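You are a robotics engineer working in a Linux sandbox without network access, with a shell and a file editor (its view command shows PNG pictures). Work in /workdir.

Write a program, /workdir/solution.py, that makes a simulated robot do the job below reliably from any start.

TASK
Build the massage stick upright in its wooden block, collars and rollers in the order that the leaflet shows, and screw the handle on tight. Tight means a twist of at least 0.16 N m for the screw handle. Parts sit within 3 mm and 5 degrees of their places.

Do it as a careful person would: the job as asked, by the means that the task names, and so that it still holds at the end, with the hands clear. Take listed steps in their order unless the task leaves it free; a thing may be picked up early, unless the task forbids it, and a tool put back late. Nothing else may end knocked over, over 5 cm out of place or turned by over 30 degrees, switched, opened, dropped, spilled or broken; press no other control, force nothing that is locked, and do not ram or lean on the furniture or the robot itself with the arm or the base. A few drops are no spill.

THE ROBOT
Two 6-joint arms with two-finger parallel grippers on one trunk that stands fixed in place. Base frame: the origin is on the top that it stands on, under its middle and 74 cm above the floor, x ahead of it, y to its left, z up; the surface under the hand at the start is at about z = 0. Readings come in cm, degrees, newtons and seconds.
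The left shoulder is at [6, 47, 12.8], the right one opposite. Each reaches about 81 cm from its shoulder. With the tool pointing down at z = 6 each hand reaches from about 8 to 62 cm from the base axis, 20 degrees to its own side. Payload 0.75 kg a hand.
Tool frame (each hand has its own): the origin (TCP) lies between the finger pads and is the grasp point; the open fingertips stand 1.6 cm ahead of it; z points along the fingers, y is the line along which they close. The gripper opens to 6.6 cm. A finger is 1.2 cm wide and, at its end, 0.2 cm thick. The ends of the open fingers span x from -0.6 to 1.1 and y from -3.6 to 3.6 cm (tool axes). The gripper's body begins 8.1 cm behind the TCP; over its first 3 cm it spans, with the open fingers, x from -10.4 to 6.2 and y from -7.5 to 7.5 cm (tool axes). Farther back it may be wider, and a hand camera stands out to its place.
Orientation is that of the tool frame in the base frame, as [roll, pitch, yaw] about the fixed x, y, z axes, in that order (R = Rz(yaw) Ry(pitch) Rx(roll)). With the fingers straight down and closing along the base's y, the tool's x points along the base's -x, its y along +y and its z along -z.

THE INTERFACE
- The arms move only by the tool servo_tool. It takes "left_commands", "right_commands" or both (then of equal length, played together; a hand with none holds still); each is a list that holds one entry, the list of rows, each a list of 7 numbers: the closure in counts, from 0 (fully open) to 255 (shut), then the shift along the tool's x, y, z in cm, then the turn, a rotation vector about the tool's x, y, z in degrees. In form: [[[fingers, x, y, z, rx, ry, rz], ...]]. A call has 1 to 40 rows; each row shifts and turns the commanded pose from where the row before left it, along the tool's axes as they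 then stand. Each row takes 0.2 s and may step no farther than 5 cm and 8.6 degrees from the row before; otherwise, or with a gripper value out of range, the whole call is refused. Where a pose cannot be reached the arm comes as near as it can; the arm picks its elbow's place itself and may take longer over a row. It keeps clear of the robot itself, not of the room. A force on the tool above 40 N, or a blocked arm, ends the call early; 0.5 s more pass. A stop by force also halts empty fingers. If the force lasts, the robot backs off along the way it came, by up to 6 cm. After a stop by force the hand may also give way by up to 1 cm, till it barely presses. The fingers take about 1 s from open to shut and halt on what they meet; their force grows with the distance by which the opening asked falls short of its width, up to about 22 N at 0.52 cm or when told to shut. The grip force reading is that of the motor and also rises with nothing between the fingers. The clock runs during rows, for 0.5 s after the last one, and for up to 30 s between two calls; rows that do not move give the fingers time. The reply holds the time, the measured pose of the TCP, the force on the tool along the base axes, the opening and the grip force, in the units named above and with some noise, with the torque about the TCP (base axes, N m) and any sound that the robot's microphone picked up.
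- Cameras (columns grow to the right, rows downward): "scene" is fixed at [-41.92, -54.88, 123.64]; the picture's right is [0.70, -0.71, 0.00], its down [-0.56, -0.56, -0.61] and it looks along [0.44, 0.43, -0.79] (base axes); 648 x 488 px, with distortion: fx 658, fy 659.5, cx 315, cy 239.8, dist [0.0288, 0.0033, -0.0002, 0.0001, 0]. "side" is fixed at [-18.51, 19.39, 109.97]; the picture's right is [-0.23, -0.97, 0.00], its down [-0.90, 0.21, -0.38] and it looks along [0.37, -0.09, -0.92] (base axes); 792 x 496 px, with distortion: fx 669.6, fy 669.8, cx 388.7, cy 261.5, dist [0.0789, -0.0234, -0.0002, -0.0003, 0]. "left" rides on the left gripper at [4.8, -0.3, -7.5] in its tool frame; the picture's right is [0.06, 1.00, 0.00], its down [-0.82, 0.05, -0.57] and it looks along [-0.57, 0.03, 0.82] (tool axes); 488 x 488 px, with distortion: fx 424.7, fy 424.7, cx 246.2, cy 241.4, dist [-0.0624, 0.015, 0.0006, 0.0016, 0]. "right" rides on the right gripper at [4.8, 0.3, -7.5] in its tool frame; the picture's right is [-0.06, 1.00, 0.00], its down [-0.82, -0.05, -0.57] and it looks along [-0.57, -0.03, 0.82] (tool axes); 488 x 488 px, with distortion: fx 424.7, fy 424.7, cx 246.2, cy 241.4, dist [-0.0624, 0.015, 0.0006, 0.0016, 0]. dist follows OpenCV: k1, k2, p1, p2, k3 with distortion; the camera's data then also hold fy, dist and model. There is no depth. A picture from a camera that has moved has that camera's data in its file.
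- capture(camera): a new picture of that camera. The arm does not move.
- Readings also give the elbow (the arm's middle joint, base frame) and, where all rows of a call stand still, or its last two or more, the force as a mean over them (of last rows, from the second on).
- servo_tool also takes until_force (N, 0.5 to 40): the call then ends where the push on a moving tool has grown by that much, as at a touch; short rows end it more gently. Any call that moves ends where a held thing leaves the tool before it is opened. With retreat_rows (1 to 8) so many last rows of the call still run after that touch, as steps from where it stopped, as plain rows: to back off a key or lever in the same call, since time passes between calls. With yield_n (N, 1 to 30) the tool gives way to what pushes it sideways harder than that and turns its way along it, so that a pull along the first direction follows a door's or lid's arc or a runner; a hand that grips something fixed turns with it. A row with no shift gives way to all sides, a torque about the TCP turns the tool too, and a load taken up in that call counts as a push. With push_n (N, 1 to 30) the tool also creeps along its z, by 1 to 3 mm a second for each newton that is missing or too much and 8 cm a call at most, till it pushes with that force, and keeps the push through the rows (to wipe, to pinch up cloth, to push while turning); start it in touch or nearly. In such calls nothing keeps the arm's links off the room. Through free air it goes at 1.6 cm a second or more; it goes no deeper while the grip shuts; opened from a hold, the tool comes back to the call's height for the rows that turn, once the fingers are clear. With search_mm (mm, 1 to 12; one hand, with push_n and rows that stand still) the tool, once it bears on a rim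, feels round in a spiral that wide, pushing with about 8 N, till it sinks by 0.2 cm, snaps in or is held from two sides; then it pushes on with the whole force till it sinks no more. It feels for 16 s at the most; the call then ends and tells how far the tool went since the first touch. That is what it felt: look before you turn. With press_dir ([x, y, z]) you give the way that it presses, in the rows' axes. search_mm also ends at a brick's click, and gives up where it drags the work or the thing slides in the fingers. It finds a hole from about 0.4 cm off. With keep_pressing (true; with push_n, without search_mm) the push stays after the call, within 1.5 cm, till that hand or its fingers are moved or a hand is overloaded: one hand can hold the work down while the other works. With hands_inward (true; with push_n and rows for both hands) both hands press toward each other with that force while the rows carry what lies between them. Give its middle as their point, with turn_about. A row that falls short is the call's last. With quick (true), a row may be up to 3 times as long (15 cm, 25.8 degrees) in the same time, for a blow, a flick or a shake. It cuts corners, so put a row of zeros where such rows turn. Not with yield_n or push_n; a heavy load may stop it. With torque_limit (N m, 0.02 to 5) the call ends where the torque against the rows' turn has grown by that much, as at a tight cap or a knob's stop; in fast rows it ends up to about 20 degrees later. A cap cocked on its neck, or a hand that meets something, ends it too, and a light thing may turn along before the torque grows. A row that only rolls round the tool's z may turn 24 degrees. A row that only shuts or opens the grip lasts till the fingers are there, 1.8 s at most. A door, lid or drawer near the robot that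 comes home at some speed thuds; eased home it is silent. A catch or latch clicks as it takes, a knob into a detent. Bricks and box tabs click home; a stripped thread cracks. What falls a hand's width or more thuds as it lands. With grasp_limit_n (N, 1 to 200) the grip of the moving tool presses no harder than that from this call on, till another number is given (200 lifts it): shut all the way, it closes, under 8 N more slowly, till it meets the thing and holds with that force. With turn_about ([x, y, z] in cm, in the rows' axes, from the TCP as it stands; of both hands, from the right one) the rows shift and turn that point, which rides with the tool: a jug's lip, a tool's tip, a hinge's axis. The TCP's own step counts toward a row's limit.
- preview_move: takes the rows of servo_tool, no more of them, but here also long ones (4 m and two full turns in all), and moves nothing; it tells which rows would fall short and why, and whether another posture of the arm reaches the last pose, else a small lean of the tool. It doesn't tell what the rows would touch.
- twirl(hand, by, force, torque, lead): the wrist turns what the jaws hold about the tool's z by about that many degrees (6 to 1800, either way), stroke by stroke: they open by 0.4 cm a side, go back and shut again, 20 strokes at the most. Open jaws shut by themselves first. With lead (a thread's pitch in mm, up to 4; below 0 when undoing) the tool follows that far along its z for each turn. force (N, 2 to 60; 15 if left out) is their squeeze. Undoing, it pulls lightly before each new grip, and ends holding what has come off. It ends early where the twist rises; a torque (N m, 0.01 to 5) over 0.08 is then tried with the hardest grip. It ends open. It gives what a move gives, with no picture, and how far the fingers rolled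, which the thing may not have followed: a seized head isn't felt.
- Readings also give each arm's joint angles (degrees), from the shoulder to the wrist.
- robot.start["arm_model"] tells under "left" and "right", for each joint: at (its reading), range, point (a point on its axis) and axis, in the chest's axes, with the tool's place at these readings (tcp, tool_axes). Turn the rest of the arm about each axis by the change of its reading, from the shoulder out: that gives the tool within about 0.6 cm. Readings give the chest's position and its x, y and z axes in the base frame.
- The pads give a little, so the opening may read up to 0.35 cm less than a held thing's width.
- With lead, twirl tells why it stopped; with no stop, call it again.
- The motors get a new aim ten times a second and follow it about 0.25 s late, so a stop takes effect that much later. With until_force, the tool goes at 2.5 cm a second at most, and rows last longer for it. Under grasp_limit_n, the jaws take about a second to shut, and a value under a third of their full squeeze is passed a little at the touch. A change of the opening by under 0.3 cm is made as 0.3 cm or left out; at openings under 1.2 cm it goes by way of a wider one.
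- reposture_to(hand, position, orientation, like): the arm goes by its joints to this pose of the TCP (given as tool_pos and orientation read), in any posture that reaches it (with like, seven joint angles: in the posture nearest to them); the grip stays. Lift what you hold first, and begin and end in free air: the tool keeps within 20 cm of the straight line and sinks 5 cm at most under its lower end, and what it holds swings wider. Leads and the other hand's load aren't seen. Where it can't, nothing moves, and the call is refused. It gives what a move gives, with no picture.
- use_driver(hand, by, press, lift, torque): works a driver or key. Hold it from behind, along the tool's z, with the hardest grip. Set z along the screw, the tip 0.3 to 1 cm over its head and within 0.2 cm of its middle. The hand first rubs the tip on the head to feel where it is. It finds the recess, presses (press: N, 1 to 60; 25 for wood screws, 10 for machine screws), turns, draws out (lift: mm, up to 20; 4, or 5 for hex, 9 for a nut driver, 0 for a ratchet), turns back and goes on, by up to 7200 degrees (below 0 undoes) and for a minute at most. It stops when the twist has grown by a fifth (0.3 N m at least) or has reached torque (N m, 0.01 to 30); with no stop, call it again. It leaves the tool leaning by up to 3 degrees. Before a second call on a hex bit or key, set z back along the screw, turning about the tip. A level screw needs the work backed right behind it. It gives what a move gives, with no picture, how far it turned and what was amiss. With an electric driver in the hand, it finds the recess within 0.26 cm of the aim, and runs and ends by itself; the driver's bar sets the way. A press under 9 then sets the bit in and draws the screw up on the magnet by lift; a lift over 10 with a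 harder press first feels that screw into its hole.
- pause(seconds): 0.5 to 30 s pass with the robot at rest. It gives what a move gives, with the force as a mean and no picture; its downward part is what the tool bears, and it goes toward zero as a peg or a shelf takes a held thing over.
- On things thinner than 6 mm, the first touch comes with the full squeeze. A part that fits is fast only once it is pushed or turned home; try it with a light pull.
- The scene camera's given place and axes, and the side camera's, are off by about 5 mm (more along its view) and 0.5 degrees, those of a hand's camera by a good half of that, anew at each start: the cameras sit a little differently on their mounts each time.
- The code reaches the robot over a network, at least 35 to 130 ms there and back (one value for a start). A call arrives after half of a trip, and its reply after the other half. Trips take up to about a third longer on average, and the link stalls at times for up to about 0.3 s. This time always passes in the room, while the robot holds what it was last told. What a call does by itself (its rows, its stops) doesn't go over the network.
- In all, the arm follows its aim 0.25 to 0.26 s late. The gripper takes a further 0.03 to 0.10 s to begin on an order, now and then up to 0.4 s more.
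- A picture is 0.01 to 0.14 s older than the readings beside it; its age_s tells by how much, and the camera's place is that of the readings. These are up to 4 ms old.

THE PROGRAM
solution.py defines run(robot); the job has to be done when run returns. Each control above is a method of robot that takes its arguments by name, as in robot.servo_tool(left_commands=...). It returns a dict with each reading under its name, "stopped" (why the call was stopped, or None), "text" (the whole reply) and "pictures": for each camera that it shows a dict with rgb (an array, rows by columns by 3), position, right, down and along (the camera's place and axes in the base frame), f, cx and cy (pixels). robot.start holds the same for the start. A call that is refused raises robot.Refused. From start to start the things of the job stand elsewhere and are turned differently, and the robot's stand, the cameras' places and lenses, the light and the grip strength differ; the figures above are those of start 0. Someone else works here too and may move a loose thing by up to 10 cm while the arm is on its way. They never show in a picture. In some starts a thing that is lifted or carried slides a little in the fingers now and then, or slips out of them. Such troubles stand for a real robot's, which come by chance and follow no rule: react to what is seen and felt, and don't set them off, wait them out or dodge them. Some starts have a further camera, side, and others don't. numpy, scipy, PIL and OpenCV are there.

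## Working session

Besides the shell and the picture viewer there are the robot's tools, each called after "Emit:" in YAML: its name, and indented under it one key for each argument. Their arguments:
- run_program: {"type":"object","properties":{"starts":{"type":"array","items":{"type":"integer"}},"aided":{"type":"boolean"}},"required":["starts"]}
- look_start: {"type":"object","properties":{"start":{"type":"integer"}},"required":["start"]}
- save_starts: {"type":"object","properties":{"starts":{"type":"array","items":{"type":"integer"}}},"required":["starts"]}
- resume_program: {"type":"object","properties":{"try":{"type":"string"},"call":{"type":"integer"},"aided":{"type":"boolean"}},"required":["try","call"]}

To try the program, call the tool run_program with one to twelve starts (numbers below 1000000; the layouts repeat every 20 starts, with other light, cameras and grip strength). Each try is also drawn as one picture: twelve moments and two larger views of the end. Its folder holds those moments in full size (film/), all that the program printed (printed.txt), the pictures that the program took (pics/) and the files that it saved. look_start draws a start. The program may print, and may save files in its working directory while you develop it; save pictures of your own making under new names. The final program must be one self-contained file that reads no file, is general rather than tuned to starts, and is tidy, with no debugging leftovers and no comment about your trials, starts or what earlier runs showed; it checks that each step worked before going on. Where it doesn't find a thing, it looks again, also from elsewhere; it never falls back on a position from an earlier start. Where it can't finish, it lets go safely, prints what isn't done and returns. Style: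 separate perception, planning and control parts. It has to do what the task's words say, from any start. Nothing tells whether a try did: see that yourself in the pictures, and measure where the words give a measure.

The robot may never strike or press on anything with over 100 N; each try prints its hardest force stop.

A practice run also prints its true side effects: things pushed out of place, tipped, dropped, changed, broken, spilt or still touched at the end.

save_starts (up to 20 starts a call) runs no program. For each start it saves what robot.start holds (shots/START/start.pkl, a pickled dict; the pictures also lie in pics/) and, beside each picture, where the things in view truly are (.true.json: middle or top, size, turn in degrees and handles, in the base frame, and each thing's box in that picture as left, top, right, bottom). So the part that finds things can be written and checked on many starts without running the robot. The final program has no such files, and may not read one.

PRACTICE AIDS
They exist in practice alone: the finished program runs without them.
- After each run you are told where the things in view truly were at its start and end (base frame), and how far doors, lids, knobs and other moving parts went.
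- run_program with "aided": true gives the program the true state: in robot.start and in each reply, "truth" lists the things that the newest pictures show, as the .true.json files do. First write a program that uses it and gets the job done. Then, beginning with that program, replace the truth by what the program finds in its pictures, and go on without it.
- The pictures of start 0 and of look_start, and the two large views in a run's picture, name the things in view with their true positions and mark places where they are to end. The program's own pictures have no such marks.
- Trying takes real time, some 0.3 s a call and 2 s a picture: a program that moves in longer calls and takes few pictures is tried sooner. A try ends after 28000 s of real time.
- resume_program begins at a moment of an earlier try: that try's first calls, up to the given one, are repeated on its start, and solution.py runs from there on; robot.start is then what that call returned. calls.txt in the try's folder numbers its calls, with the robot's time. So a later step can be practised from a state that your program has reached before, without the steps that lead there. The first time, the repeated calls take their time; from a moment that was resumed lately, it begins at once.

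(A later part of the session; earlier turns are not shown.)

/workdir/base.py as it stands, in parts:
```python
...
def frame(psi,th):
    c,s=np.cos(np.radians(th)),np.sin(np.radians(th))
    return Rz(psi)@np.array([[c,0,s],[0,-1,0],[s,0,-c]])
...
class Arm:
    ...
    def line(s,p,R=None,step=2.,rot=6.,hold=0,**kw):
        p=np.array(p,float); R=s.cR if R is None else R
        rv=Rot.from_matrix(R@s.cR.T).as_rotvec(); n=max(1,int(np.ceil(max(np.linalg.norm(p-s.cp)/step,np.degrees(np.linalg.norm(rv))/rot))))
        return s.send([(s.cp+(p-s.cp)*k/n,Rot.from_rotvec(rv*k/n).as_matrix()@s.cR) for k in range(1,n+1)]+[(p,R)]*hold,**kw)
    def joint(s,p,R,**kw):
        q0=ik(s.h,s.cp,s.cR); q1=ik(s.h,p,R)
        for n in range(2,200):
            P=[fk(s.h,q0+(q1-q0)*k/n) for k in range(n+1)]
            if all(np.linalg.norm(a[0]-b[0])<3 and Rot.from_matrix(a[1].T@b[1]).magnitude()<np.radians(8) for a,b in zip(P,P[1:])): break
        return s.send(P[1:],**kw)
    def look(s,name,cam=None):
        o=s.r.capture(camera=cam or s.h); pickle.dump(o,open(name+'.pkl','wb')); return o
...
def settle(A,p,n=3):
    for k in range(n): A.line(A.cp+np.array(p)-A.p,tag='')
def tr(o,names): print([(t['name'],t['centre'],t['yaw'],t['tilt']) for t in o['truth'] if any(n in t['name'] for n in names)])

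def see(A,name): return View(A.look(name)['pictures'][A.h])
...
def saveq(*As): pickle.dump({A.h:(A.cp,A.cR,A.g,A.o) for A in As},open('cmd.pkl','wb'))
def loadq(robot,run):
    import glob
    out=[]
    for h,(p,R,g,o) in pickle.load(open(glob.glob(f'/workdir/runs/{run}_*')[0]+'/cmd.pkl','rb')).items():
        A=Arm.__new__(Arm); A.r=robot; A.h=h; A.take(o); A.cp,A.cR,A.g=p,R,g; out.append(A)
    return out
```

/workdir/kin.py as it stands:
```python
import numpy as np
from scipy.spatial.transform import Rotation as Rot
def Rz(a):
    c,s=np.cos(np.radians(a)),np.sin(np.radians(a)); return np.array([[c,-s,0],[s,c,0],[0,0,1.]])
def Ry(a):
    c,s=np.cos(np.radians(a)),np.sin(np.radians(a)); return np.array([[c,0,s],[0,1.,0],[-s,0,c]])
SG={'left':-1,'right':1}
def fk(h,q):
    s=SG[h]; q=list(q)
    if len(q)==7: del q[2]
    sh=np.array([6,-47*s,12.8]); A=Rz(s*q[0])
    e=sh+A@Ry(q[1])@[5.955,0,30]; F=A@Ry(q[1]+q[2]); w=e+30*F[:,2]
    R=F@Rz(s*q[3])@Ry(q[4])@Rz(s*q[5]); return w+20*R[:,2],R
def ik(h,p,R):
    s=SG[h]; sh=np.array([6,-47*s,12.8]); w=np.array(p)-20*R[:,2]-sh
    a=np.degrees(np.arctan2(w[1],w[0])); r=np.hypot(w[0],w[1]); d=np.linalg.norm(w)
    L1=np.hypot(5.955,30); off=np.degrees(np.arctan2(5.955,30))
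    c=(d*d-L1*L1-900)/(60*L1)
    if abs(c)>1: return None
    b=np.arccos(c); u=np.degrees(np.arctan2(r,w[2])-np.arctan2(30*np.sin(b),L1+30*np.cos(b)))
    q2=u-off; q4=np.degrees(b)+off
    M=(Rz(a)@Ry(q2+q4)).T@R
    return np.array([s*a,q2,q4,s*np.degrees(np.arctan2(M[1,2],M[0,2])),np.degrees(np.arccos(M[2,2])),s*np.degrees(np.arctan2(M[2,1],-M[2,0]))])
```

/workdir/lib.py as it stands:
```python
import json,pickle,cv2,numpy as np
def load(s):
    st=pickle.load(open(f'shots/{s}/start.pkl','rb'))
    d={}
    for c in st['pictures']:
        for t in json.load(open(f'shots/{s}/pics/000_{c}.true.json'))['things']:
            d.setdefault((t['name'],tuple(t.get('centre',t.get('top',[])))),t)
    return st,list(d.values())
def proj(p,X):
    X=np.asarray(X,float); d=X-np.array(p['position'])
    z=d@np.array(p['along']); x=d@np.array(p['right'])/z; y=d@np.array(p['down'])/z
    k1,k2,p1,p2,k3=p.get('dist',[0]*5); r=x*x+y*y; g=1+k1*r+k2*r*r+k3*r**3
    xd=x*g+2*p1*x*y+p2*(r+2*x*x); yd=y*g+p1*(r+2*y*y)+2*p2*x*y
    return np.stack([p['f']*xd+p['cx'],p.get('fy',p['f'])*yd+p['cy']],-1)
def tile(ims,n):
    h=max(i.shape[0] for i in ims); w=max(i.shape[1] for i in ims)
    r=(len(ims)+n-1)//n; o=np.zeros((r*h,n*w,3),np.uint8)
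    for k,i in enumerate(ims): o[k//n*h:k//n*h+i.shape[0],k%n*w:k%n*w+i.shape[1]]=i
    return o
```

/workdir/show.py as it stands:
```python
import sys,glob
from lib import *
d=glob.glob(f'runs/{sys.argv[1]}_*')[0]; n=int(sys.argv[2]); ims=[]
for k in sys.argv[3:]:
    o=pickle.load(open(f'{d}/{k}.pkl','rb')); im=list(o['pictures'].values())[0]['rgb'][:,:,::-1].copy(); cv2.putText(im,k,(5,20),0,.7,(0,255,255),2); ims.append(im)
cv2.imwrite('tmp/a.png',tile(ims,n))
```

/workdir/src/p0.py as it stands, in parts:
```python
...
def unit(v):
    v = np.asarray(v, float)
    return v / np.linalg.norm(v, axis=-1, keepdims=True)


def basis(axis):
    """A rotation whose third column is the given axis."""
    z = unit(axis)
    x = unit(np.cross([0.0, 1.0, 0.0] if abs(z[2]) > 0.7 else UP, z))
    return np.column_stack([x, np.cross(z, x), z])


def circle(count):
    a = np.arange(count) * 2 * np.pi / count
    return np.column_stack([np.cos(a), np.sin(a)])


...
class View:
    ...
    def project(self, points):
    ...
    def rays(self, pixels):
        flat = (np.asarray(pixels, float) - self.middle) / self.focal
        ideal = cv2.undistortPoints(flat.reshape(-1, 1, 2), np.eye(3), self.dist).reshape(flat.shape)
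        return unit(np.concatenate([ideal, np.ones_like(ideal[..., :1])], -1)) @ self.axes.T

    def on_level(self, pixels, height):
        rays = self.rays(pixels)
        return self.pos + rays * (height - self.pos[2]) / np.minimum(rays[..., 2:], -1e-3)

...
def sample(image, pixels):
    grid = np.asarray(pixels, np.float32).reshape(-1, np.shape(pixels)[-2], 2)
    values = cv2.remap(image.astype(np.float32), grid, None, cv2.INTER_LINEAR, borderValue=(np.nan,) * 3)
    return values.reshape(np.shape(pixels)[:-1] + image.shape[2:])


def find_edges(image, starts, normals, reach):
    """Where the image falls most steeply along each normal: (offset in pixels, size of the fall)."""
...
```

Emit:
run_program:
  starts: [3]
  aided: true

```text
start 3: the program ran to its end; ended at 21 s after 25 calls; force stops 0; side effects: ms smooth1 is still touched; picture: runs/005_start3/film.png
truly, at the start (base frame, cm): end collar middle [34.3, -25.6, 0.5], turned -76.0 degrees; knobbly roller middle [27.2, 9.1, 1.2], turned -162.0 degrees; smooth roller middle [11.5, -12.4, 1.2], turned 176.0 degrees; ribbed roller middle [10.3, 32.7, 1.2], turned 167.0 degrees; ribbed roller middle [18.9, 12.5, 1.2], turned -125.0 degrees; smooth roller middle [1.7, 10.1, 1.2], turned -14.0 degrees; knobbly roller middle [9.4, -24.5, 1.2], turned -17.0 degrees; end collar middle [27.4, 32.5, 0.5], turned -109.0 degrees; screw handle middle [21.6, -9.5, 1.7], turned -151.0 degrees; leaflet middle [46.3, 14.1, 13.3], turned -101.0 degrees; handled rod middle [13.5, 0.0, 14.6], turned -90.0 degrees
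truly, at the end (base frame, cm): end collar middle [34.3, -25.6, 0.5], turned -76.0 degrees; knobbly roller middle [27.2, 9.1, 1.2], turned -162.0 degrees; smooth roller middle [13.4, -0.1, 29.4], turned -163.0 degrees; ribbed roller middle [10.3, 32.7, 1.2], turned 167.0 degrees; ribbed roller middle [18.9, 12.5, 1.2], turned -125.0 degrees; smooth roller middle [1.7, 10.1, 1.2], turned -14.0 degrees; knobbly roller middle [9.4, -24.5, 1.2], turned -17.0 degrees; end collar middle [27.4, 32.5, 0.5], turned -109.0 degrees; screw handle middle [21.6, -9.5, 1.7], turned -151.0 degrees; handled rod middle [13.5, 0.0, 14.6], turned -90.0 degrees; wooden block middle [13.5, 0.0, 2.3], turned -90.0 degrees; leaflet middle [46.3, 14.1, 13.3], turned -101.0 degrees
ring [ 12.18 -12.12   1.41]
ring [ 11.9  -12.33   1.45]
shut t=10.4 cmd [ 11.62 -12.73   2.13] err [0.37 0.24 0.18] [ 0.2 -0.7 -0.2] F [-0.3, -0.7, 5.0] [0.06, -0.08, -0.08] w 3.93 
[('smooth roller', [13.4, -0.1, 29.4], -163.0, 2), ('smooth roller', [1.7, 10.1, 1.2], -14.0, 0), ('handled rod', [13.5, 0.0, 14.6], -90.0, 0)]
end t=20.5 cmd [13.35 -0.37 31.86] err [ 0.15  0.4  -1.41] [-1.9 -0.   0.1] F [0.7, 0.6, -1.9] [0.11, -0.03, -0.02] w 3.93
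```

```bash
cd /workdir; python3 show.py 005 4 p1 p2 p3 r3 r4 r5 r6; tail -5 runs/005*/calls.txt | cut -c1-200
```

```text
21 18.9 s servo_tool
22 19.7 s servo_tool
23 19.7 s capture
24 19.8 s capture
25 20.5 s servo_tool
```

View /workdir/tmp/a.png

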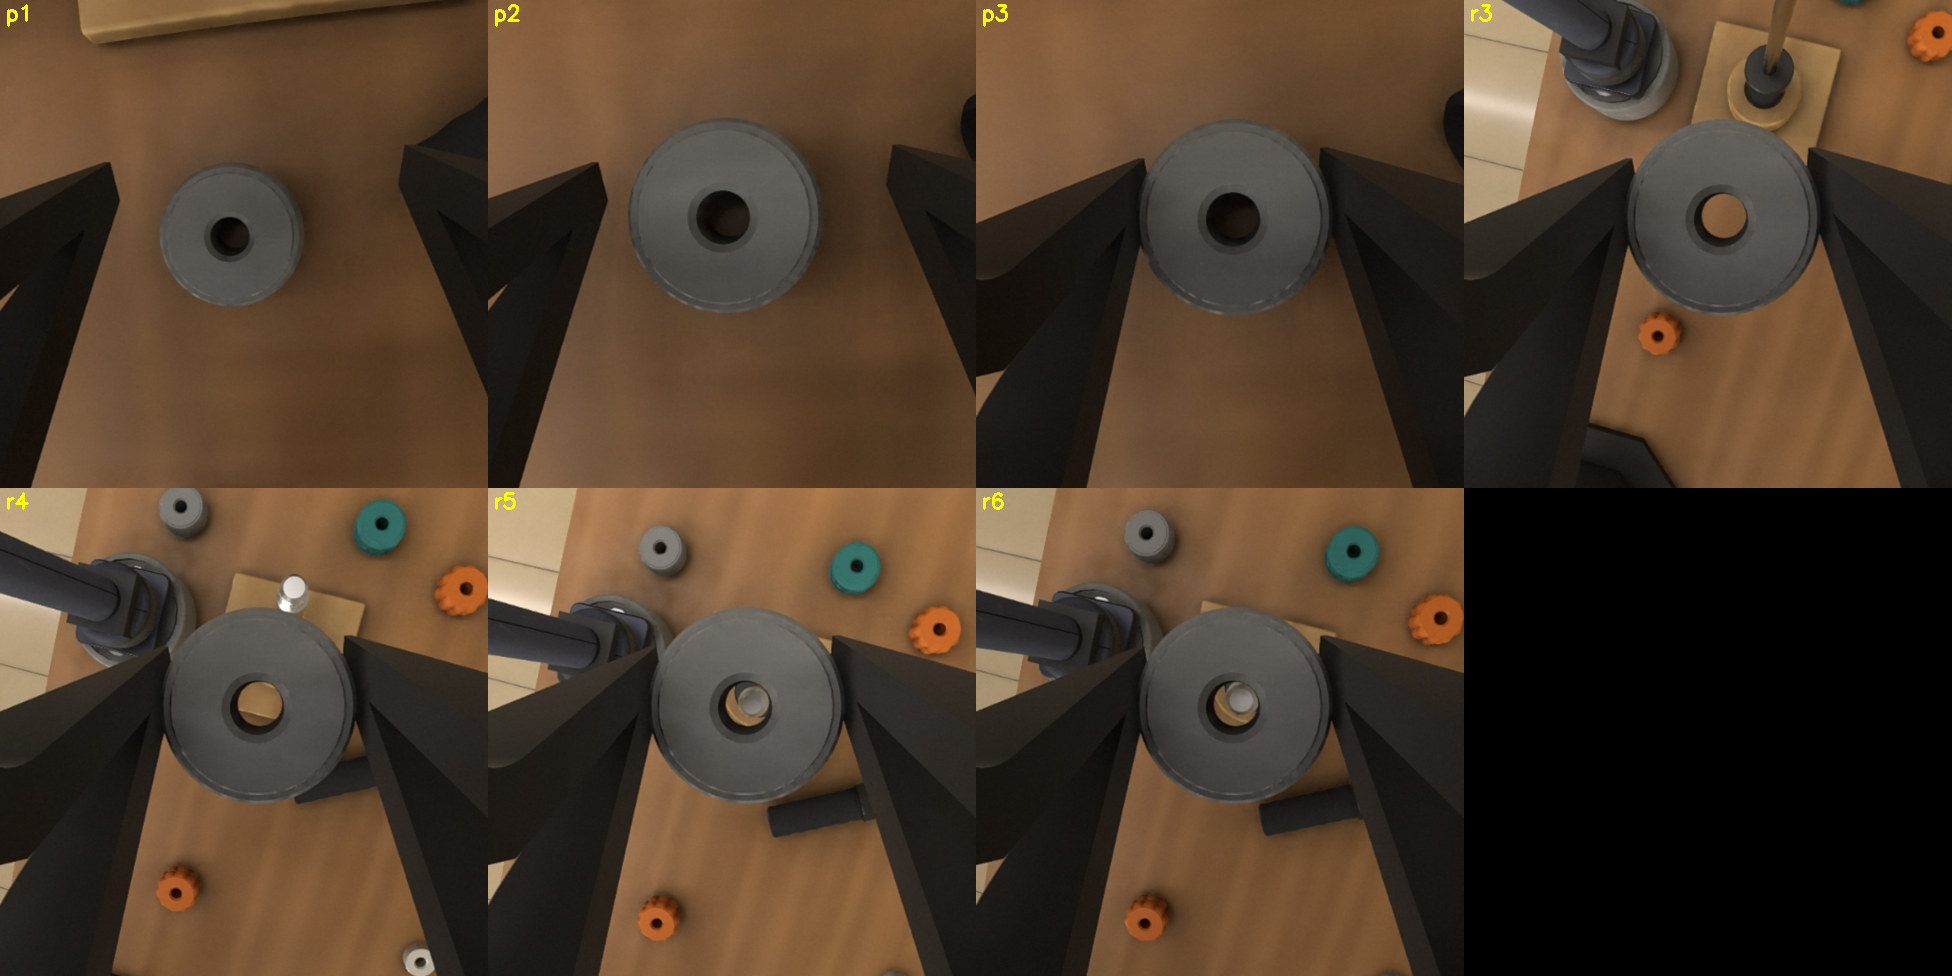

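```bash
cd /workdir; cat > exp.py <<'E'
def run(robot):
    R,=loadq(robot,'005')
    R.line(R.cp+[.1,.15,-1],step=.3,tag='d')
    for k in range(5): R.line(R.cp+[0,0,-1],step=.3,tag='d'); o=R.look(f'd{k}'); tr(o,['smooth','rod'])
    for d in [.4,.4,-.8]:
        R.line(R.cp+[d,0,0],step=.2,tag='x'); tr(R.look('s','scene'),['smooth','rod','block'])
    R.g=60; o=R.line(R.cp,hold=3,tag='open'); print(o['text'][-200:]); tr(R.look('d5'),['smooth','rod','block'])
    R.g=0; R.line(R.cp+[2,-8,0]); R.line([13.5,-6,14],frame(90,45)); R.look('d6')
    R.line([13.5,-14,16],frame(90,0))
    R.joint([13.5,-14,16],frame(270,0))
    R.line([13.5,-8,10],frame(270,-80),tag='side'); R.look('d7'); settle(R,[13.7,0,8],2); R.look('d8'); R.look('s1','scene')
    R.g=255; R.line(R.cp,hold=2,tag='shut')
    for k in range(3):
        R.line(R.cp,Rz(8)@R.cR,rot=2,tag='tw'); tr(R.look('s2','scene'),['rod','block'])
    R.line(R.cp+[0,0,1.5],step=.3,tag='up'); tr(R.look('s3','scene'),['rod','block'])
    R.line(R.cp+[0,0,-1.5],step=.3,tag='dn'); R.g=0; R.line(R.cp,hold=2); R.line(R.cp+[2,-6,0])
E
cat kin.py src/p0.py base.py exp.py > solution.py
```

```text
(no output)
```

Emit:
resume_program:
  try: "005_start3"
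  call: 25
  aided: true

```text
start 3: the program ran to its end; ended at 63 s after 42 calls; force stops 0; side effects: none; picture: runs/006_start3/film.png
truly, at the start (base frame, cm): end collar middle [34.3, -25.6, 0.5], turned -76.0 degrees; knobbly roller middle [27.2, 9.1, 1.2], turned -162.0 degrees; smooth roller middle [11.5, -12.4, 1.2], turned 176.0 degrees; ribbed roller middle [10.3, 32.7, 1.2], turned 167.0 degrees; ribbed roller middle [18.9, 12.5, 1.2], turned -125.0 degrees; smooth roller middle [1.7, 10.1, 1.2], turned -14.0 degrees; knobbly roller middle [9.4, -24.5, 1.2], turned -17.0 degrees; end collar middle [27.4, 32.5, 0.5], turned -109.0 degrees; screw handle middle [21.6, -9.5, 1.7], turned -151.0 degrees; leaflet middle [46.3, 14.1, 13.3], turned -101.0 degrees; handled rod middle [13.5, 0.0, 14.6], turned -90.0 degrees
truly, at the end (base frame, cm): end collar middle [34.3, -25.6, 0.5], turned -76.0 degrees; knobbly roller middle [27.2, 9.1, 1.2], turned -162.0 degrees; smooth roller middle [13.6, -0.1, 11.4], turned -144.0 degrees; ribbed roller middle [10.3, 32.7, 1.2], turned 167.0 degrees; ribbed roller middle [18.9, 12.5, 1.2], turned -125.0 degrees; smooth roller middle [1.7, 10.1, 1.2], turned -14.0 degrees; knobbly roller middle [9.4, -24.5, 1.2], turned -17.0 degrees; end collar middle [27.4, 32.5, 0.5], turned -109.0 degrees; screw handle middle [22.1, -10.4, 1.7], turned -65.0 degrees; handled rod middle [13.6, -0.1, 14.6], turned -68.0 degrees; wooden block middle [13.6, -0.1, 2.3], turned -90.0 degrees; leaflet middle [46.3, 14.1, 13.3], turned -101.0 degrees
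mooth roller', [1.7, 10.1, 1.2], -14.0, 0), ('handled rod', [13.7, 0.0, 14.6], -90.0, 1), ('wooden block', [13.5, 0.0, 2.3], -90.0, 0)]
x t=31.2 cmd [14.25 -0.22 25.86] err [-0.12  0.3  -1.08] [-1.4 -0.2  0. ] F [0.0, 0.2, -1.4] [0.07, -0.07, -0.04] w 3.93 
[('smooth roller', [14.1, 0.0, 23.7], -163.0, 1), ('smooth roller', [1.7, 10.1, 1.2], -14.0, 0), ('handled rod', [13.8, 0.0, 14.6], -90.0, 1), ('wooden block', [13.5, 0.0, 2.3], -90.0, 0)]
x t=32.8 cmd [13.45 -0.22 25.86] err [ 0.18  0.43 -1.1 ] [-1.6 -0.   0.2] F [0.8, 4.1, 1.2] [-0.11, 0.07, 0.05] w 3.93 
[('smooth roller', [13.6, 0.1, 23.7], -163.0, 2), ('smooth roller', [1.7, 10.1, 1.2], -14.0, 0), ('handled rod', [13.5, 0.0, 14.6], -90.0, 0), ('wooden block', [13.5, 0.0, 2.3], -90.0, 0)]
open t=34.4 cmd [13.45 -0.22 25.86] err [ 0.22  0.45 -1.02] [-1.2 -0.1  0.1] F [1.1, 3.9, 1.5] [-0.06, 0.02, 0.0] w 5.04 
elbow: [8.7, -37.6, 41.79]
right joints allow a turn about the tool's z of: [30.0, -310.0]
chest position: [-0.0, 0.0, 12.8]
chest axes: [[1.0, 0.0, 0.0], [0.0, 1.0, 0.0], [0.0, 0.0, 1.0]]
heard: thud
[('smooth roller', [13.5, 0.0, 11.4], -167.0, 0), ('smooth roller', [1.7, 10.1, 1.2], -14.0, 0), ('handled rod', [13.5, 0.0, 14.6], -90.0, 0), ('wooden block', [13.5, 0.0, 2.3], -90.0, 0)]
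side t=48.8 cmd [13.5 -8.  10. ] err [0.07 0.43 0.25] [-0.2 -0.5  0.6] F [0.9, 0.8, 1.8] [-0.02, 0.0, 0.07] w 6.6 
shut t=52.8 cmd [13.58 -0.11  8.18] err [-0.28  0.02 -0.81] [-1.2  0.1  0.7] F [-1.1, -2.1, 0.2] [0.05, 0.02, 0.04] w 2.76 
tw t=54.1 cmd [13.58 -0.11  8.18] err [-0.15 -0.08 -0.57] [-1.3 -0.3  0. ] F [-0.4, -1.7, -0.2] [0.02, 0.03, -0.03] w 2.76 
[('handled rod', [14.0, 0.0, 14.9], -84.0, 2), ('wooden block', [13.6, 0.0, 2.3], -90.0, 0)]
tw t=55.5 cmd [13.58 -0.11  8.18] err [-0.07 -0.02 -0.51] [-1.1 -0.5 -0.1] F [-1.9, -3.3, 1.1] [-0.08, 0.01, -0.07] w 2.76 
[('handled rod', [14.0, 0.0, 15.0], -76.0, 2), ('wooden block', [13.6, 0.0, 2.3], -90.0, 0)]
tw t=56.9 cmd [13.58 -0.11  8.18] err [-0.03 -0.03 -0.55] [-1.  -0.2  0.1] F [-2.3, -1.5, -0.3] [-0.02, -0.01, -0.06] w 2.76 
[('handled rod', [14.1, 0.0, 14.9], -68.0, 2), ('wooden block', [13.6, 0.0, 2.3], -90.0, 0)]
up t=58.5 cmd [13.58 -0.11  9.68] err [-0.01 -0.03 -1.53] [-1.9  0.6 -0. ] F [0.1, 1.0, -4.6] [0.07, 0.07, -0.02] w 2.76 
[('handled rod', [14.2, 0.2, 15.4], -68.0, 3), ('wooden block', [13.6, -0.1, 2.3], -90.0, 0)]
dn t=60.1 cmd [13.58 -0.11  8.18] err [-0.06 -0.03 -0.39] [-1.1 -0.2  0.3] F [-1.5, -0.1, 0.0] [-0.1, -0.06, -0.03] w 2.76
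```

```bash
cd /workdir; head -14 runs/006*/printed.txt | sed "s/('smooth roller', \[1.7, 10.1, 1.2\], -14.0, 0), //" | cut -c1-200; python3 show.py 006 4 d0 d2 d4 d5 d6 d7 d8 s3
```

```text
d t=21.9 cmd [13.45 -0.22 30.86] err [ 0.14  0.39 -1.03] [-1.5 -0.2 -0.1] F [1.7, 5.7, 2.1] [-0.09, -0.01, 0.05] w 3.93 
d t=23.2 cmd [13.45 -0.22 29.86] err [ 0.17  0.51 -1.08] [-1.6 -0.2 -0. ] F [1.2, 5.0, 2.8] [-0.1, -0.03, 0.01] w 3.93 
[('smooth roller', [13.6, 0.2, 27.7], -163.0, 2), ('handled rod', [13.5, 0.1, 14.6], -90.0, 0)]
d t=24.6 cmd [13.45 -0.22 28.86] err [ 0.17  0.47 -0.99] [-1.6 -0.2 -0. ] F [1.3, 3.8, 1.3] [-0.12, -0.02, -0.04] w 3.93 
[('smooth roller', [13.5, 0.2, 26.8], -163.0, 2), ('handled rod', [13.5, 0.1, 14.6], -90.0, 0)]
d t=26.0 cmd [13.45 -0.22 27.86] err [ 0.13  0.33 -1.03] [-1.6 -0.2  0.1] F [1.7, 5.7, 0.9] [-0.05, -0.01, 0.04] w 3.93 
[('smooth roller', [13.5, 0.0, 25.7], -163.0, 2), ('handled rod', [13.5, 0.0, 14.6], -90.0, 0)]
d t=27.4 cmd [13.45 -0.22 26.86] err [ 0.18  0.49 -0.79] [-1.4 -0.3 -0. ] F [1.0, 3.3, 0.5] [-0.08, -0.05, 0.02] w 3.93 
[('smooth roller', [13.6, 0.2, 25.0], -163.0, 1), ('handled rod', [13.5, 0.1, 14.6], -90.0, 0)]
d t=28.8 cmd [13.45 -0.22 25.86] err [ 0.18  0.43 -1.02] [-1.6 -0.3 -0.1] F [1.3, 5.2, 1.3] [-0.1, 0.0, 0.0] w 3.93 
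[('smooth roller', [13.5, 0.1, 23.7], -163.0, 2), ('handled rod', [13.5, 0.1, 14.6], -90.0, 0)]
x t=30.0 cmd [13.85 -0.22 25.86] err [ 0.04  0.37 -1.1 ] [-1.5 -0.3  0. ] F [1.3, 2.0, 0.2] [-0.02, -0.06, -0.04] w 3.93 
[('smooth roller', [13.8, 0.1, 23.7], -163.0, 2), ('handled rod', [13.7, 0.0, 14.6], -90.0, 1), ('wooden block', [13.5, 0.0, 2.3], -90.0, 0)]
x t=31.2 cmd [14.25 -0.22 25.86] err [-0.12  0.3  -1.08] [-1.4 -0.2  0. ] F [0.0, 0.2, -1.4] [0.07, -0.07, -0.04] w 3.93 
```

View /workdir/tmp/a.png

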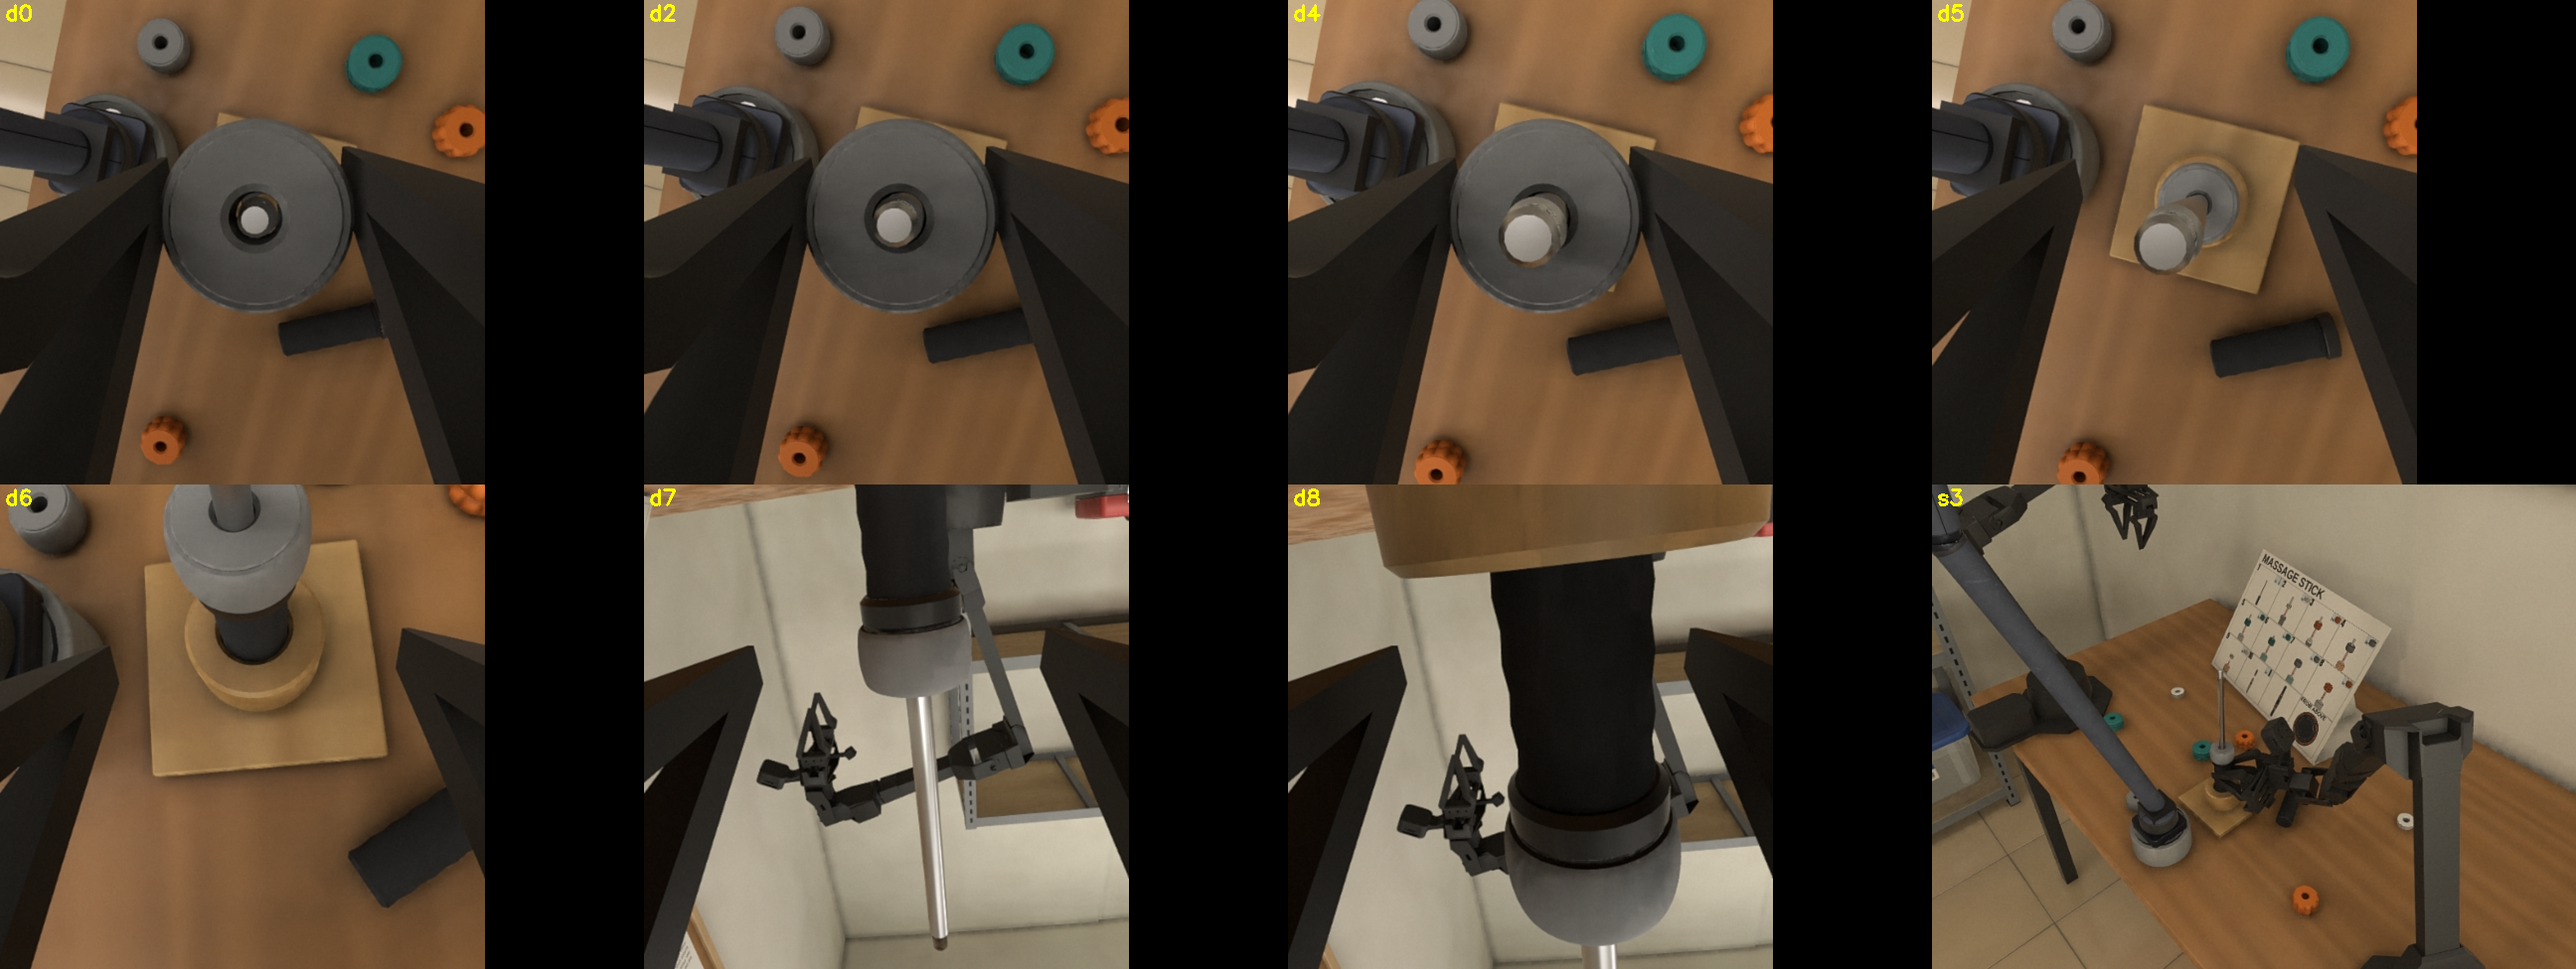

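```bash
cd /workdir; cat >> src/p0.py <<'E'


GRIP = [(0.0, 1.7), (0.1, 1.8), (0.75, 1.8), (1.2, 1.5), (9.2, 1.48), (9.4, 1.35)]


def handle_outline(view, mouth, axis):
    """Pixels and outward normals along the outline of the screw handle, whose hole is at mouth."""
    sight = view.pos - mouth
    height = sight @ axis
    toward = sight - height * axis
    away = np.linalg.norm(toward)
    toward = toward / away
    across = np.cross(axis, toward)
    points, outs = [], []
    for z, r in [(z, 1.8) for z in np.linspace(0.2, 0.65, 4)] + [(z, 1.49) for z in np.linspace(1.5, 9.0, 26)]:
        c = min(r / away, 0.99)
        for side in (-1, 1):
            out = c * toward + side * np.sqrt(1 - c * c) * across
            points.append(mouth + z * axis + r * out)
            outs.append((out, axis))
    for z, r, sign in ((0.03, 1.76, -1), (9.35, 1.42, 1)):
        far = sign * (height - z) > 0
        for a in np.radians(np.linspace(-55, 55, 16)):
            out = (-1 if far else 1) * np.cos(a) * toward + np.sin(a) * across
            points.append(mouth + z * axis + r * out)
            outs.append((sign * axis, np.cross(axis, out)))
    points, outs = np.array(points), np.array(outs)
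    pixels = view.project(points)
    normals = unit(view.project(points + 0.01 * outs[:, 1]) - pixels)[:, ::-1] * [1, -1]
    normals *= np.sign(np.sum(normals * (view.project(points + 0.01 * outs[:, 0]) - pixels), 1))[:, None]
    return pixels, normals


def fit_handle(view, mouth, axis, reaches=(0.6, 0.4, 0.25, 0.15), trust=(0.3, 10.0)):
    frame = basis(axis)
    mouth = np.array(mouth, float)
    pose = lambda x: (mouth + x[:3], unit(frame @ [x[3], x[4], 1]))
    image = -np.minimum(view.grey, 1.0) + 1.5 * np.minimum(view.cool, 0.15)
    x = np.zeros(5)
    for reach in reaches:
        pixels, normals = handle_outline(view, *pose(x))
        scale = view.focal[0] / np.linalg.norm(mouth + 4 * axis - view.pos)
        offset, fall = find_edges(image, pixels, normals, max(2.0, round(reach * scale)))
        edges = pixels + normals * offset[:, None]
        good = (fall > 0.1) & (sample(view.light, edges - 3 * normals) < -0.3)
        if good.sum() < 20:
            return (*pose(x), 0.0)
        slack = 0.4 + 0.03 * scale
        misfit = lambda x: np.sum((handle_outline(view, *pose(x))[0] - edges) * normals, 1)[good]
        x = least_squares(lambda x: np.r_[misfit(x), x[:3] * trust[0], x[3:] * trust[1]], x, loss="cauchy", f_scale=slack).x
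    view.dbg = getattr(view, 'dbg', []) + [(edges[good], handle_outline(view, *pose(x))[0])]
    return (*pose(x), np.sum(np.abs(misfit(x)) < 1.5 * slack) / len(good))


def find_handles(view):
    mask = cv2.morphologyEx(view.mask("handle").astype(np.uint8), cv2.MORPH_OPEN, np.ones((3, 3)))
    count, labels, stats, _ = cv2.connectedComponentsWithStats(mask)
    found = []
    for k in range(1, count):
        if stats[k, 4] < 60:
            continue
        spots = view.on_level(np.argwhere(labels == k)[::1 + stats[k, 4] // 2000, ::-1], 1.7)
        spread, ways = np.linalg.eigh(np.cov(spots.T))
        width, length = np.sqrt(12 * spread[1:])
        if 2.0 < width < 5.5 and 6.5 < length < 13.5:
            fits = [fit_handle(view, spots.mean(0) - 4.6 * way, way) for way in (ways[:, 2], -ways[:, 2])]
            print([round(f[2],2) for f in fits])
            found.append(max(fits, key=lambda fit: fit[2]))
    return found
E
cat >> lib.py <<'E'
def dbg(v,z=1):
    im=cv2.resize(v.rgb[:,:,::-1].copy(),None,fx=z,fy=z,interpolation=cv2.INTER_CUBIC)
    for e,m in getattr(v,'dbg',[]):
        for p in m: cv2.circle(im,tuple(np.round((p+.5)*z-.5).astype(int)),1,(0,255,0),-1)
        for p in e: cv2.circle(im,tuple(np.round((p+.5)*z-.5).astype(int)),1,(0,0,255),-1)
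    return im
E
cat > tmp/t1.py <<'E'
import sys; sys.path.insert(0,'.')
from lib import *
exec(open('src/p0.py').read())
for k in ['r0','r1','r2','r3','r4','r5','r6']:
    v=View(pickle.load(open(f'runs/003_start3/{k}.pkl','rb'))['pictures']['right'])
    for m,a,q in find_handles(v): print(k,(m+4.7*a).round(2),a.round(3),q)
st,T=load(0); A=View(st['pictures']['scene']); B=View(st['pictures']['side'])
for a,b in [((170,208),(612,440)),((278,322),(495,380)),((185,135),(665,365))]:
    for v,p in ((A,a),(B,b)):
        d=v.rays(np.array(p,float)); print((v.pos-d*v.pos[1]/d[1]).round(1),end=' ')
    print()
st,T=load(2); v=View(st['pictures']['scene'])
for p in [(337,322),(340,283),(395,140),(452,5),(330,275),(352,280),(440,2),(465,8),(308,320),(366,320)]:
    d=v.rays(np.array(p,float)); print(p,(v.pos-d*v.pos[1]/d[1]).round(1))
# top-down and leaflet overlay
st,T=load(3); v=View(st['pictures']['side'])
g=np.mgrid[60:-20:-.125,65:-65:-.125].transpose(1,2,0); X=np.concatenate([g,0*g[...,:1]+1],-1)
im=cv2.remap(v.rgb[:,:,::-1].copy(),v.project(X).astype(np.float32),None,cv2.INTER_LINEAR)
im=(255*(im/255.)**.7).astype(np.uint8); im[::80]=(0,255,0); im[:,40::80]=(0,255,0)
cv2.imwrite('tmp/a.png',im)
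E
python3 tmp/t1.py
```

```text
[np.float64(0.93), np.float64(0.77)]
r0 [21.84 -8.51  2.18] [-0.842 -0.539 -0.017] 0.9347826086956522
[np.float64(1.0), np.float64(0.85)]
r1 [23.19 -8.15  2.22] [-0.855 -0.517  0.026] 1.0
[np.float64(1.0), np.float64(0.87)]
r2 [23.67 -8.28  2.19] [-0.872 -0.486  0.068] 1.0
[np.float64(1.0), np.float64(0.85)]
r3 [23.45 -8.31  2.35] [-0.853 -0.519 -0.057] 1.0
[np.float64(1.0), np.float64(0.85)]
r4 [23.82 -8.81  2.24] [-0.869 -0.494  0.032] 1.0
[np.float64(0.43), np.float64(0.35)]
[np.float64(1.0), np.float64(0.85)]
r5 [14.82 -0.38  6.34] [-0.355  0.932 -0.079] 0.43478260869565216
r5 [23.29 -9.17  2.06] [-0.853 -0.522  0.001] 1.0
[np.float64(0.95), np.float64(0.82)]
[np.float64(0.33), np.float64(0.12)]
r6 [22.17 -9.32  1.99] [-0.846 -0.526 -0.084] 0.9456521739130435
r6 [ 32.11 -14.54   1.89] [-0.695  0.701  0.157] 0.32608695652173914
[-14.4   0.   55.7] [-15.3   0.   53.6] 
[ 2.6 -0.   5.4] [-1.8  0.  16.2] 
[-9.8  0.  66. ] [-12.5   0.   67.8] 
(337, 322) [-0.5  0.  -0.2]
(340, 283) [-1.  0.  9.]
(395, 140) [-10.1   0.   38.7]
(452, 5) [-16.2   0.   56.5]
(330, 275) [1.5 0.  9.3]
(352, 280) [-3.7  0.  11.3]
(440, 2) [-14.6   0.   56.6]
(465, 8) [-17.9   0.   56.5]
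(308, 320) [ 7.2  0.  -5. ]
(366, 320) [-7.2  0.   4.9]
```

View /workdir/tmp/a.png

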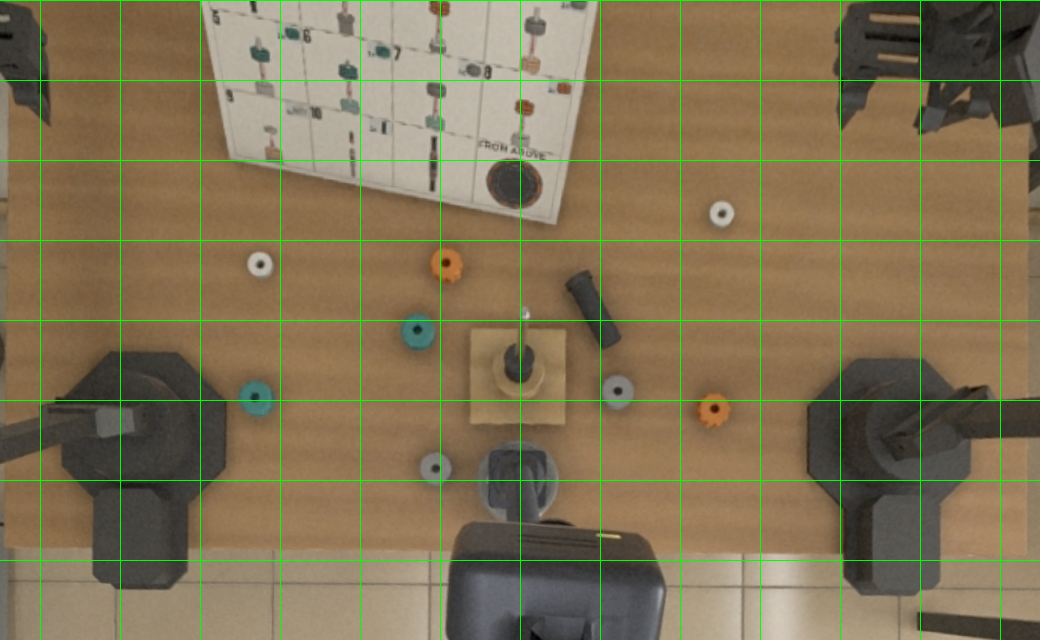

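```bash
cd /workdir; cat >> base.py <<'E'
def tget(o,n): return [t for t in o['truth'] if n in t['name']][0]
E
cat > exp.py <<'E'
def run(robot):
    R=Arm(robot,'right'); L=Arm(robot,'left')
    L.joint([16,16,34],frame(75,-60)); L.line([15,4,31],frame(70,-70))
    R.joint([20,-14,20],frame(60,20))
    R.line([20,-10,12],frame(29,30))
    for k in range(2):
        m,a,q=max(find_handles(see(R,f'p{k}')),key=lambda f:f[2]); print(m,a,q)
        psi=np.degrees(np.arctan2(-a[1],-a[0])); g=m+2.6*a
        R.line(R.cp,frame(psi,30)); settle(R,g+[0,0,7],1)
    g=g-R.R[:,2]*.4
    settle(R,g+[0,0,1.5],2); settle(R,g,1); R.look('p2')
    R.g=255; R.line(R.cp,hold=2,tag='shut'); R.look('p3')
    R.line(R.cp+[0,0,10]); R.look('p4')
    R.line([20,-14,25]); R.joint([18,-12,33],frame(200,-10)); R.joint([17,-6,32],frame(300,-60)); R.look('p5')
    settle(R,[13.5,0,33],2); R.look('p6')
    for k in range(3):
        o=L.look('l0'); t=tget(o,'screw'); print(t)
        R.line(R.cp+np.array([13.5,0,33.6])-t['centre'],step=.3,tag='al')
    R.look('p7'); tr(L.look('l1'),['screw','rod']); R.look('s','scene')
    saveq(R,L)
E
cat kin.py src/p0.py base.py exp.py > solution.py
```

```text
(no output)
```

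Emit:
run_program:
  starts: [3]
  aided: true

```text
start 3: the program ran to its end; ended at 46 s after 34 calls; force stops 0; side effects: ms handle is still touched; picture: runs/007_start3/film.png
truly, at the start (base frame, cm): end collar middle [34.3, -25.6, 0.5], turned -76.0 degrees; knobbly roller middle [27.2, 9.1, 1.2], turned -162.0 degrees; smooth roller middle [11.5, -12.4, 1.2], turned 176.0 degrees; ribbed roller middle [10.3, 32.7, 1.2], turned 167.0 degrees; ribbed roller middle [18.9, 12.5, 1.2], turned -125.0 degrees; smooth roller middle [1.7, 10.1, 1.2], turned -14.0 degrees; knobbly roller middle [9.4, -24.5, 1.2], turned -17.0 degrees; end collar middle [27.4, 32.5, 0.5], turned -109.0 degrees; screw handle middle [21.6, -9.5, 1.7], turned -151.0 degrees; leaflet middle [46.3, 14.1, 13.3], turned -101.0 degrees; handled rod middle [13.5, 0.0, 14.6], turned -90.0 degrees
truly, at the end (base frame, cm): end collar middle [34.3, -25.6, 0.5], turned -76.0 degrees; knobbly roller middle [27.2, 9.1, 1.2], turned -162.0 degrees; smooth roller middle [11.5, -12.4, 1.2], turned 176.0 degrees; ribbed roller middle [10.3, 32.7, 1.2], turned 167.0 degrees; ribbed roller middle [18.9, 12.5, 1.2], turned -125.0 degrees; smooth roller middle [1.7, 10.1, 1.2], turned -14.0 degrees; knobbly roller middle [9.4, -24.5, 1.2], turned -17.0 degrees; end collar middle [27.4, 32.5, 0.5], turned -109.0 degrees; screw handle middle [13.6, 0.1, 33.2], turned -76.0 degrees; handled rod middle [13.5, 0.0, 14.6], turned -90.0 degrees; wooden block middle [13.5, 0.0, 2.3], turned -90.0 degrees; leaflet middle [46.3, 14.1, 13.3], turned -101.0 degrees
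[np.float64(1.0), np.float64(0.8)]
[np.float64(0.27), np.float64(0.2)]
[25.71298931 -7.15472133  2.23731071] [-0.84185961 -0.5389019  -0.02927685] 1.0
[np.float64(1.0), np.float64(0.79)]
[np.float64(0.27), np.float64(0.29)]
[np.float64(0.33), np.float64(0.34)]
[25.72385053 -7.26984607  2.00299186] [-0.84021959 -0.54211983 -0.01171028] 1.0
shut t=26.4 cmd [23.03 -8.8   2.18] err [0.33 0.03 0.3 ] [ 0.1 -0.4 -0.2] F [0.4, 0.9, 3.2] [-0.09, -0.02, -0.05] w 2.9 
{'name': 'screw handle', 'centre': [13.3, 0.7, 35.1], 'size': [3.6, 3.6, 9.4], 'yaw': -76.0, 'tilt': 5, 'foot_top_z': [30.2, 40.0]}
al t=44.0 cmd [13.83 -0.47 32.1 ] err [ 0.16  0.25 -0.69] [-1.1 -0.4  0.3] F [1.9, 2.4, 1.5] [-0.06, -0.02, 0.08] w 2.9 
{'name': 'screw handle', 'centre': [13.7, 0.4, 33.5], 'size': [3.6, 3.6, 9.4], 'yaw': -76.0, 'tilt': 5, 'foot_top_z': [28.6, 38.4]}
al t=45.0 cmd [13.63 -0.87 32.2 ] err [ 0.19  0.32 -1.06] [-1.5 -0.2  0.2] F [2.2, 3.8, -0.3] [-0.05, -0.03, 0.11] w 2.9 
{'name': 'screw handle', 'centre': [13.6, 0.1, 33.2], 'size': [3.6, 3.6, 9.4], 'yaw': -76.0, 'tilt': 6, 'foot_top_z': [28.3, 38.1]}
al t=45.9 cmd [13.53 -0.97 32.6 ] err [ 0.28  0.41 -1.42] [-1.6  0.1  0.1] F [1.1, 1.8, -0.9] [0.03, 0.08, -0.04] w 2.9 
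[('screw handle', [13.6, 0.1, 33.2], -76.0, 6), ('handled rod', [13.5, 0.0, 14.6], -90.0, 0)]
```

```bash
cd /workdir; sed -i 's/ims.append(im)$/ims.append(im[:488,:488] if im.shape[1]<500 else cv2.resize(im,None,fx=488\/im.shape[1],fy=488\/im.shape[1]))/' show.py; python3 show.py 007 4 p1 p2 p4 p5 p6 p7 l1 s
```

```text
(no output)
```

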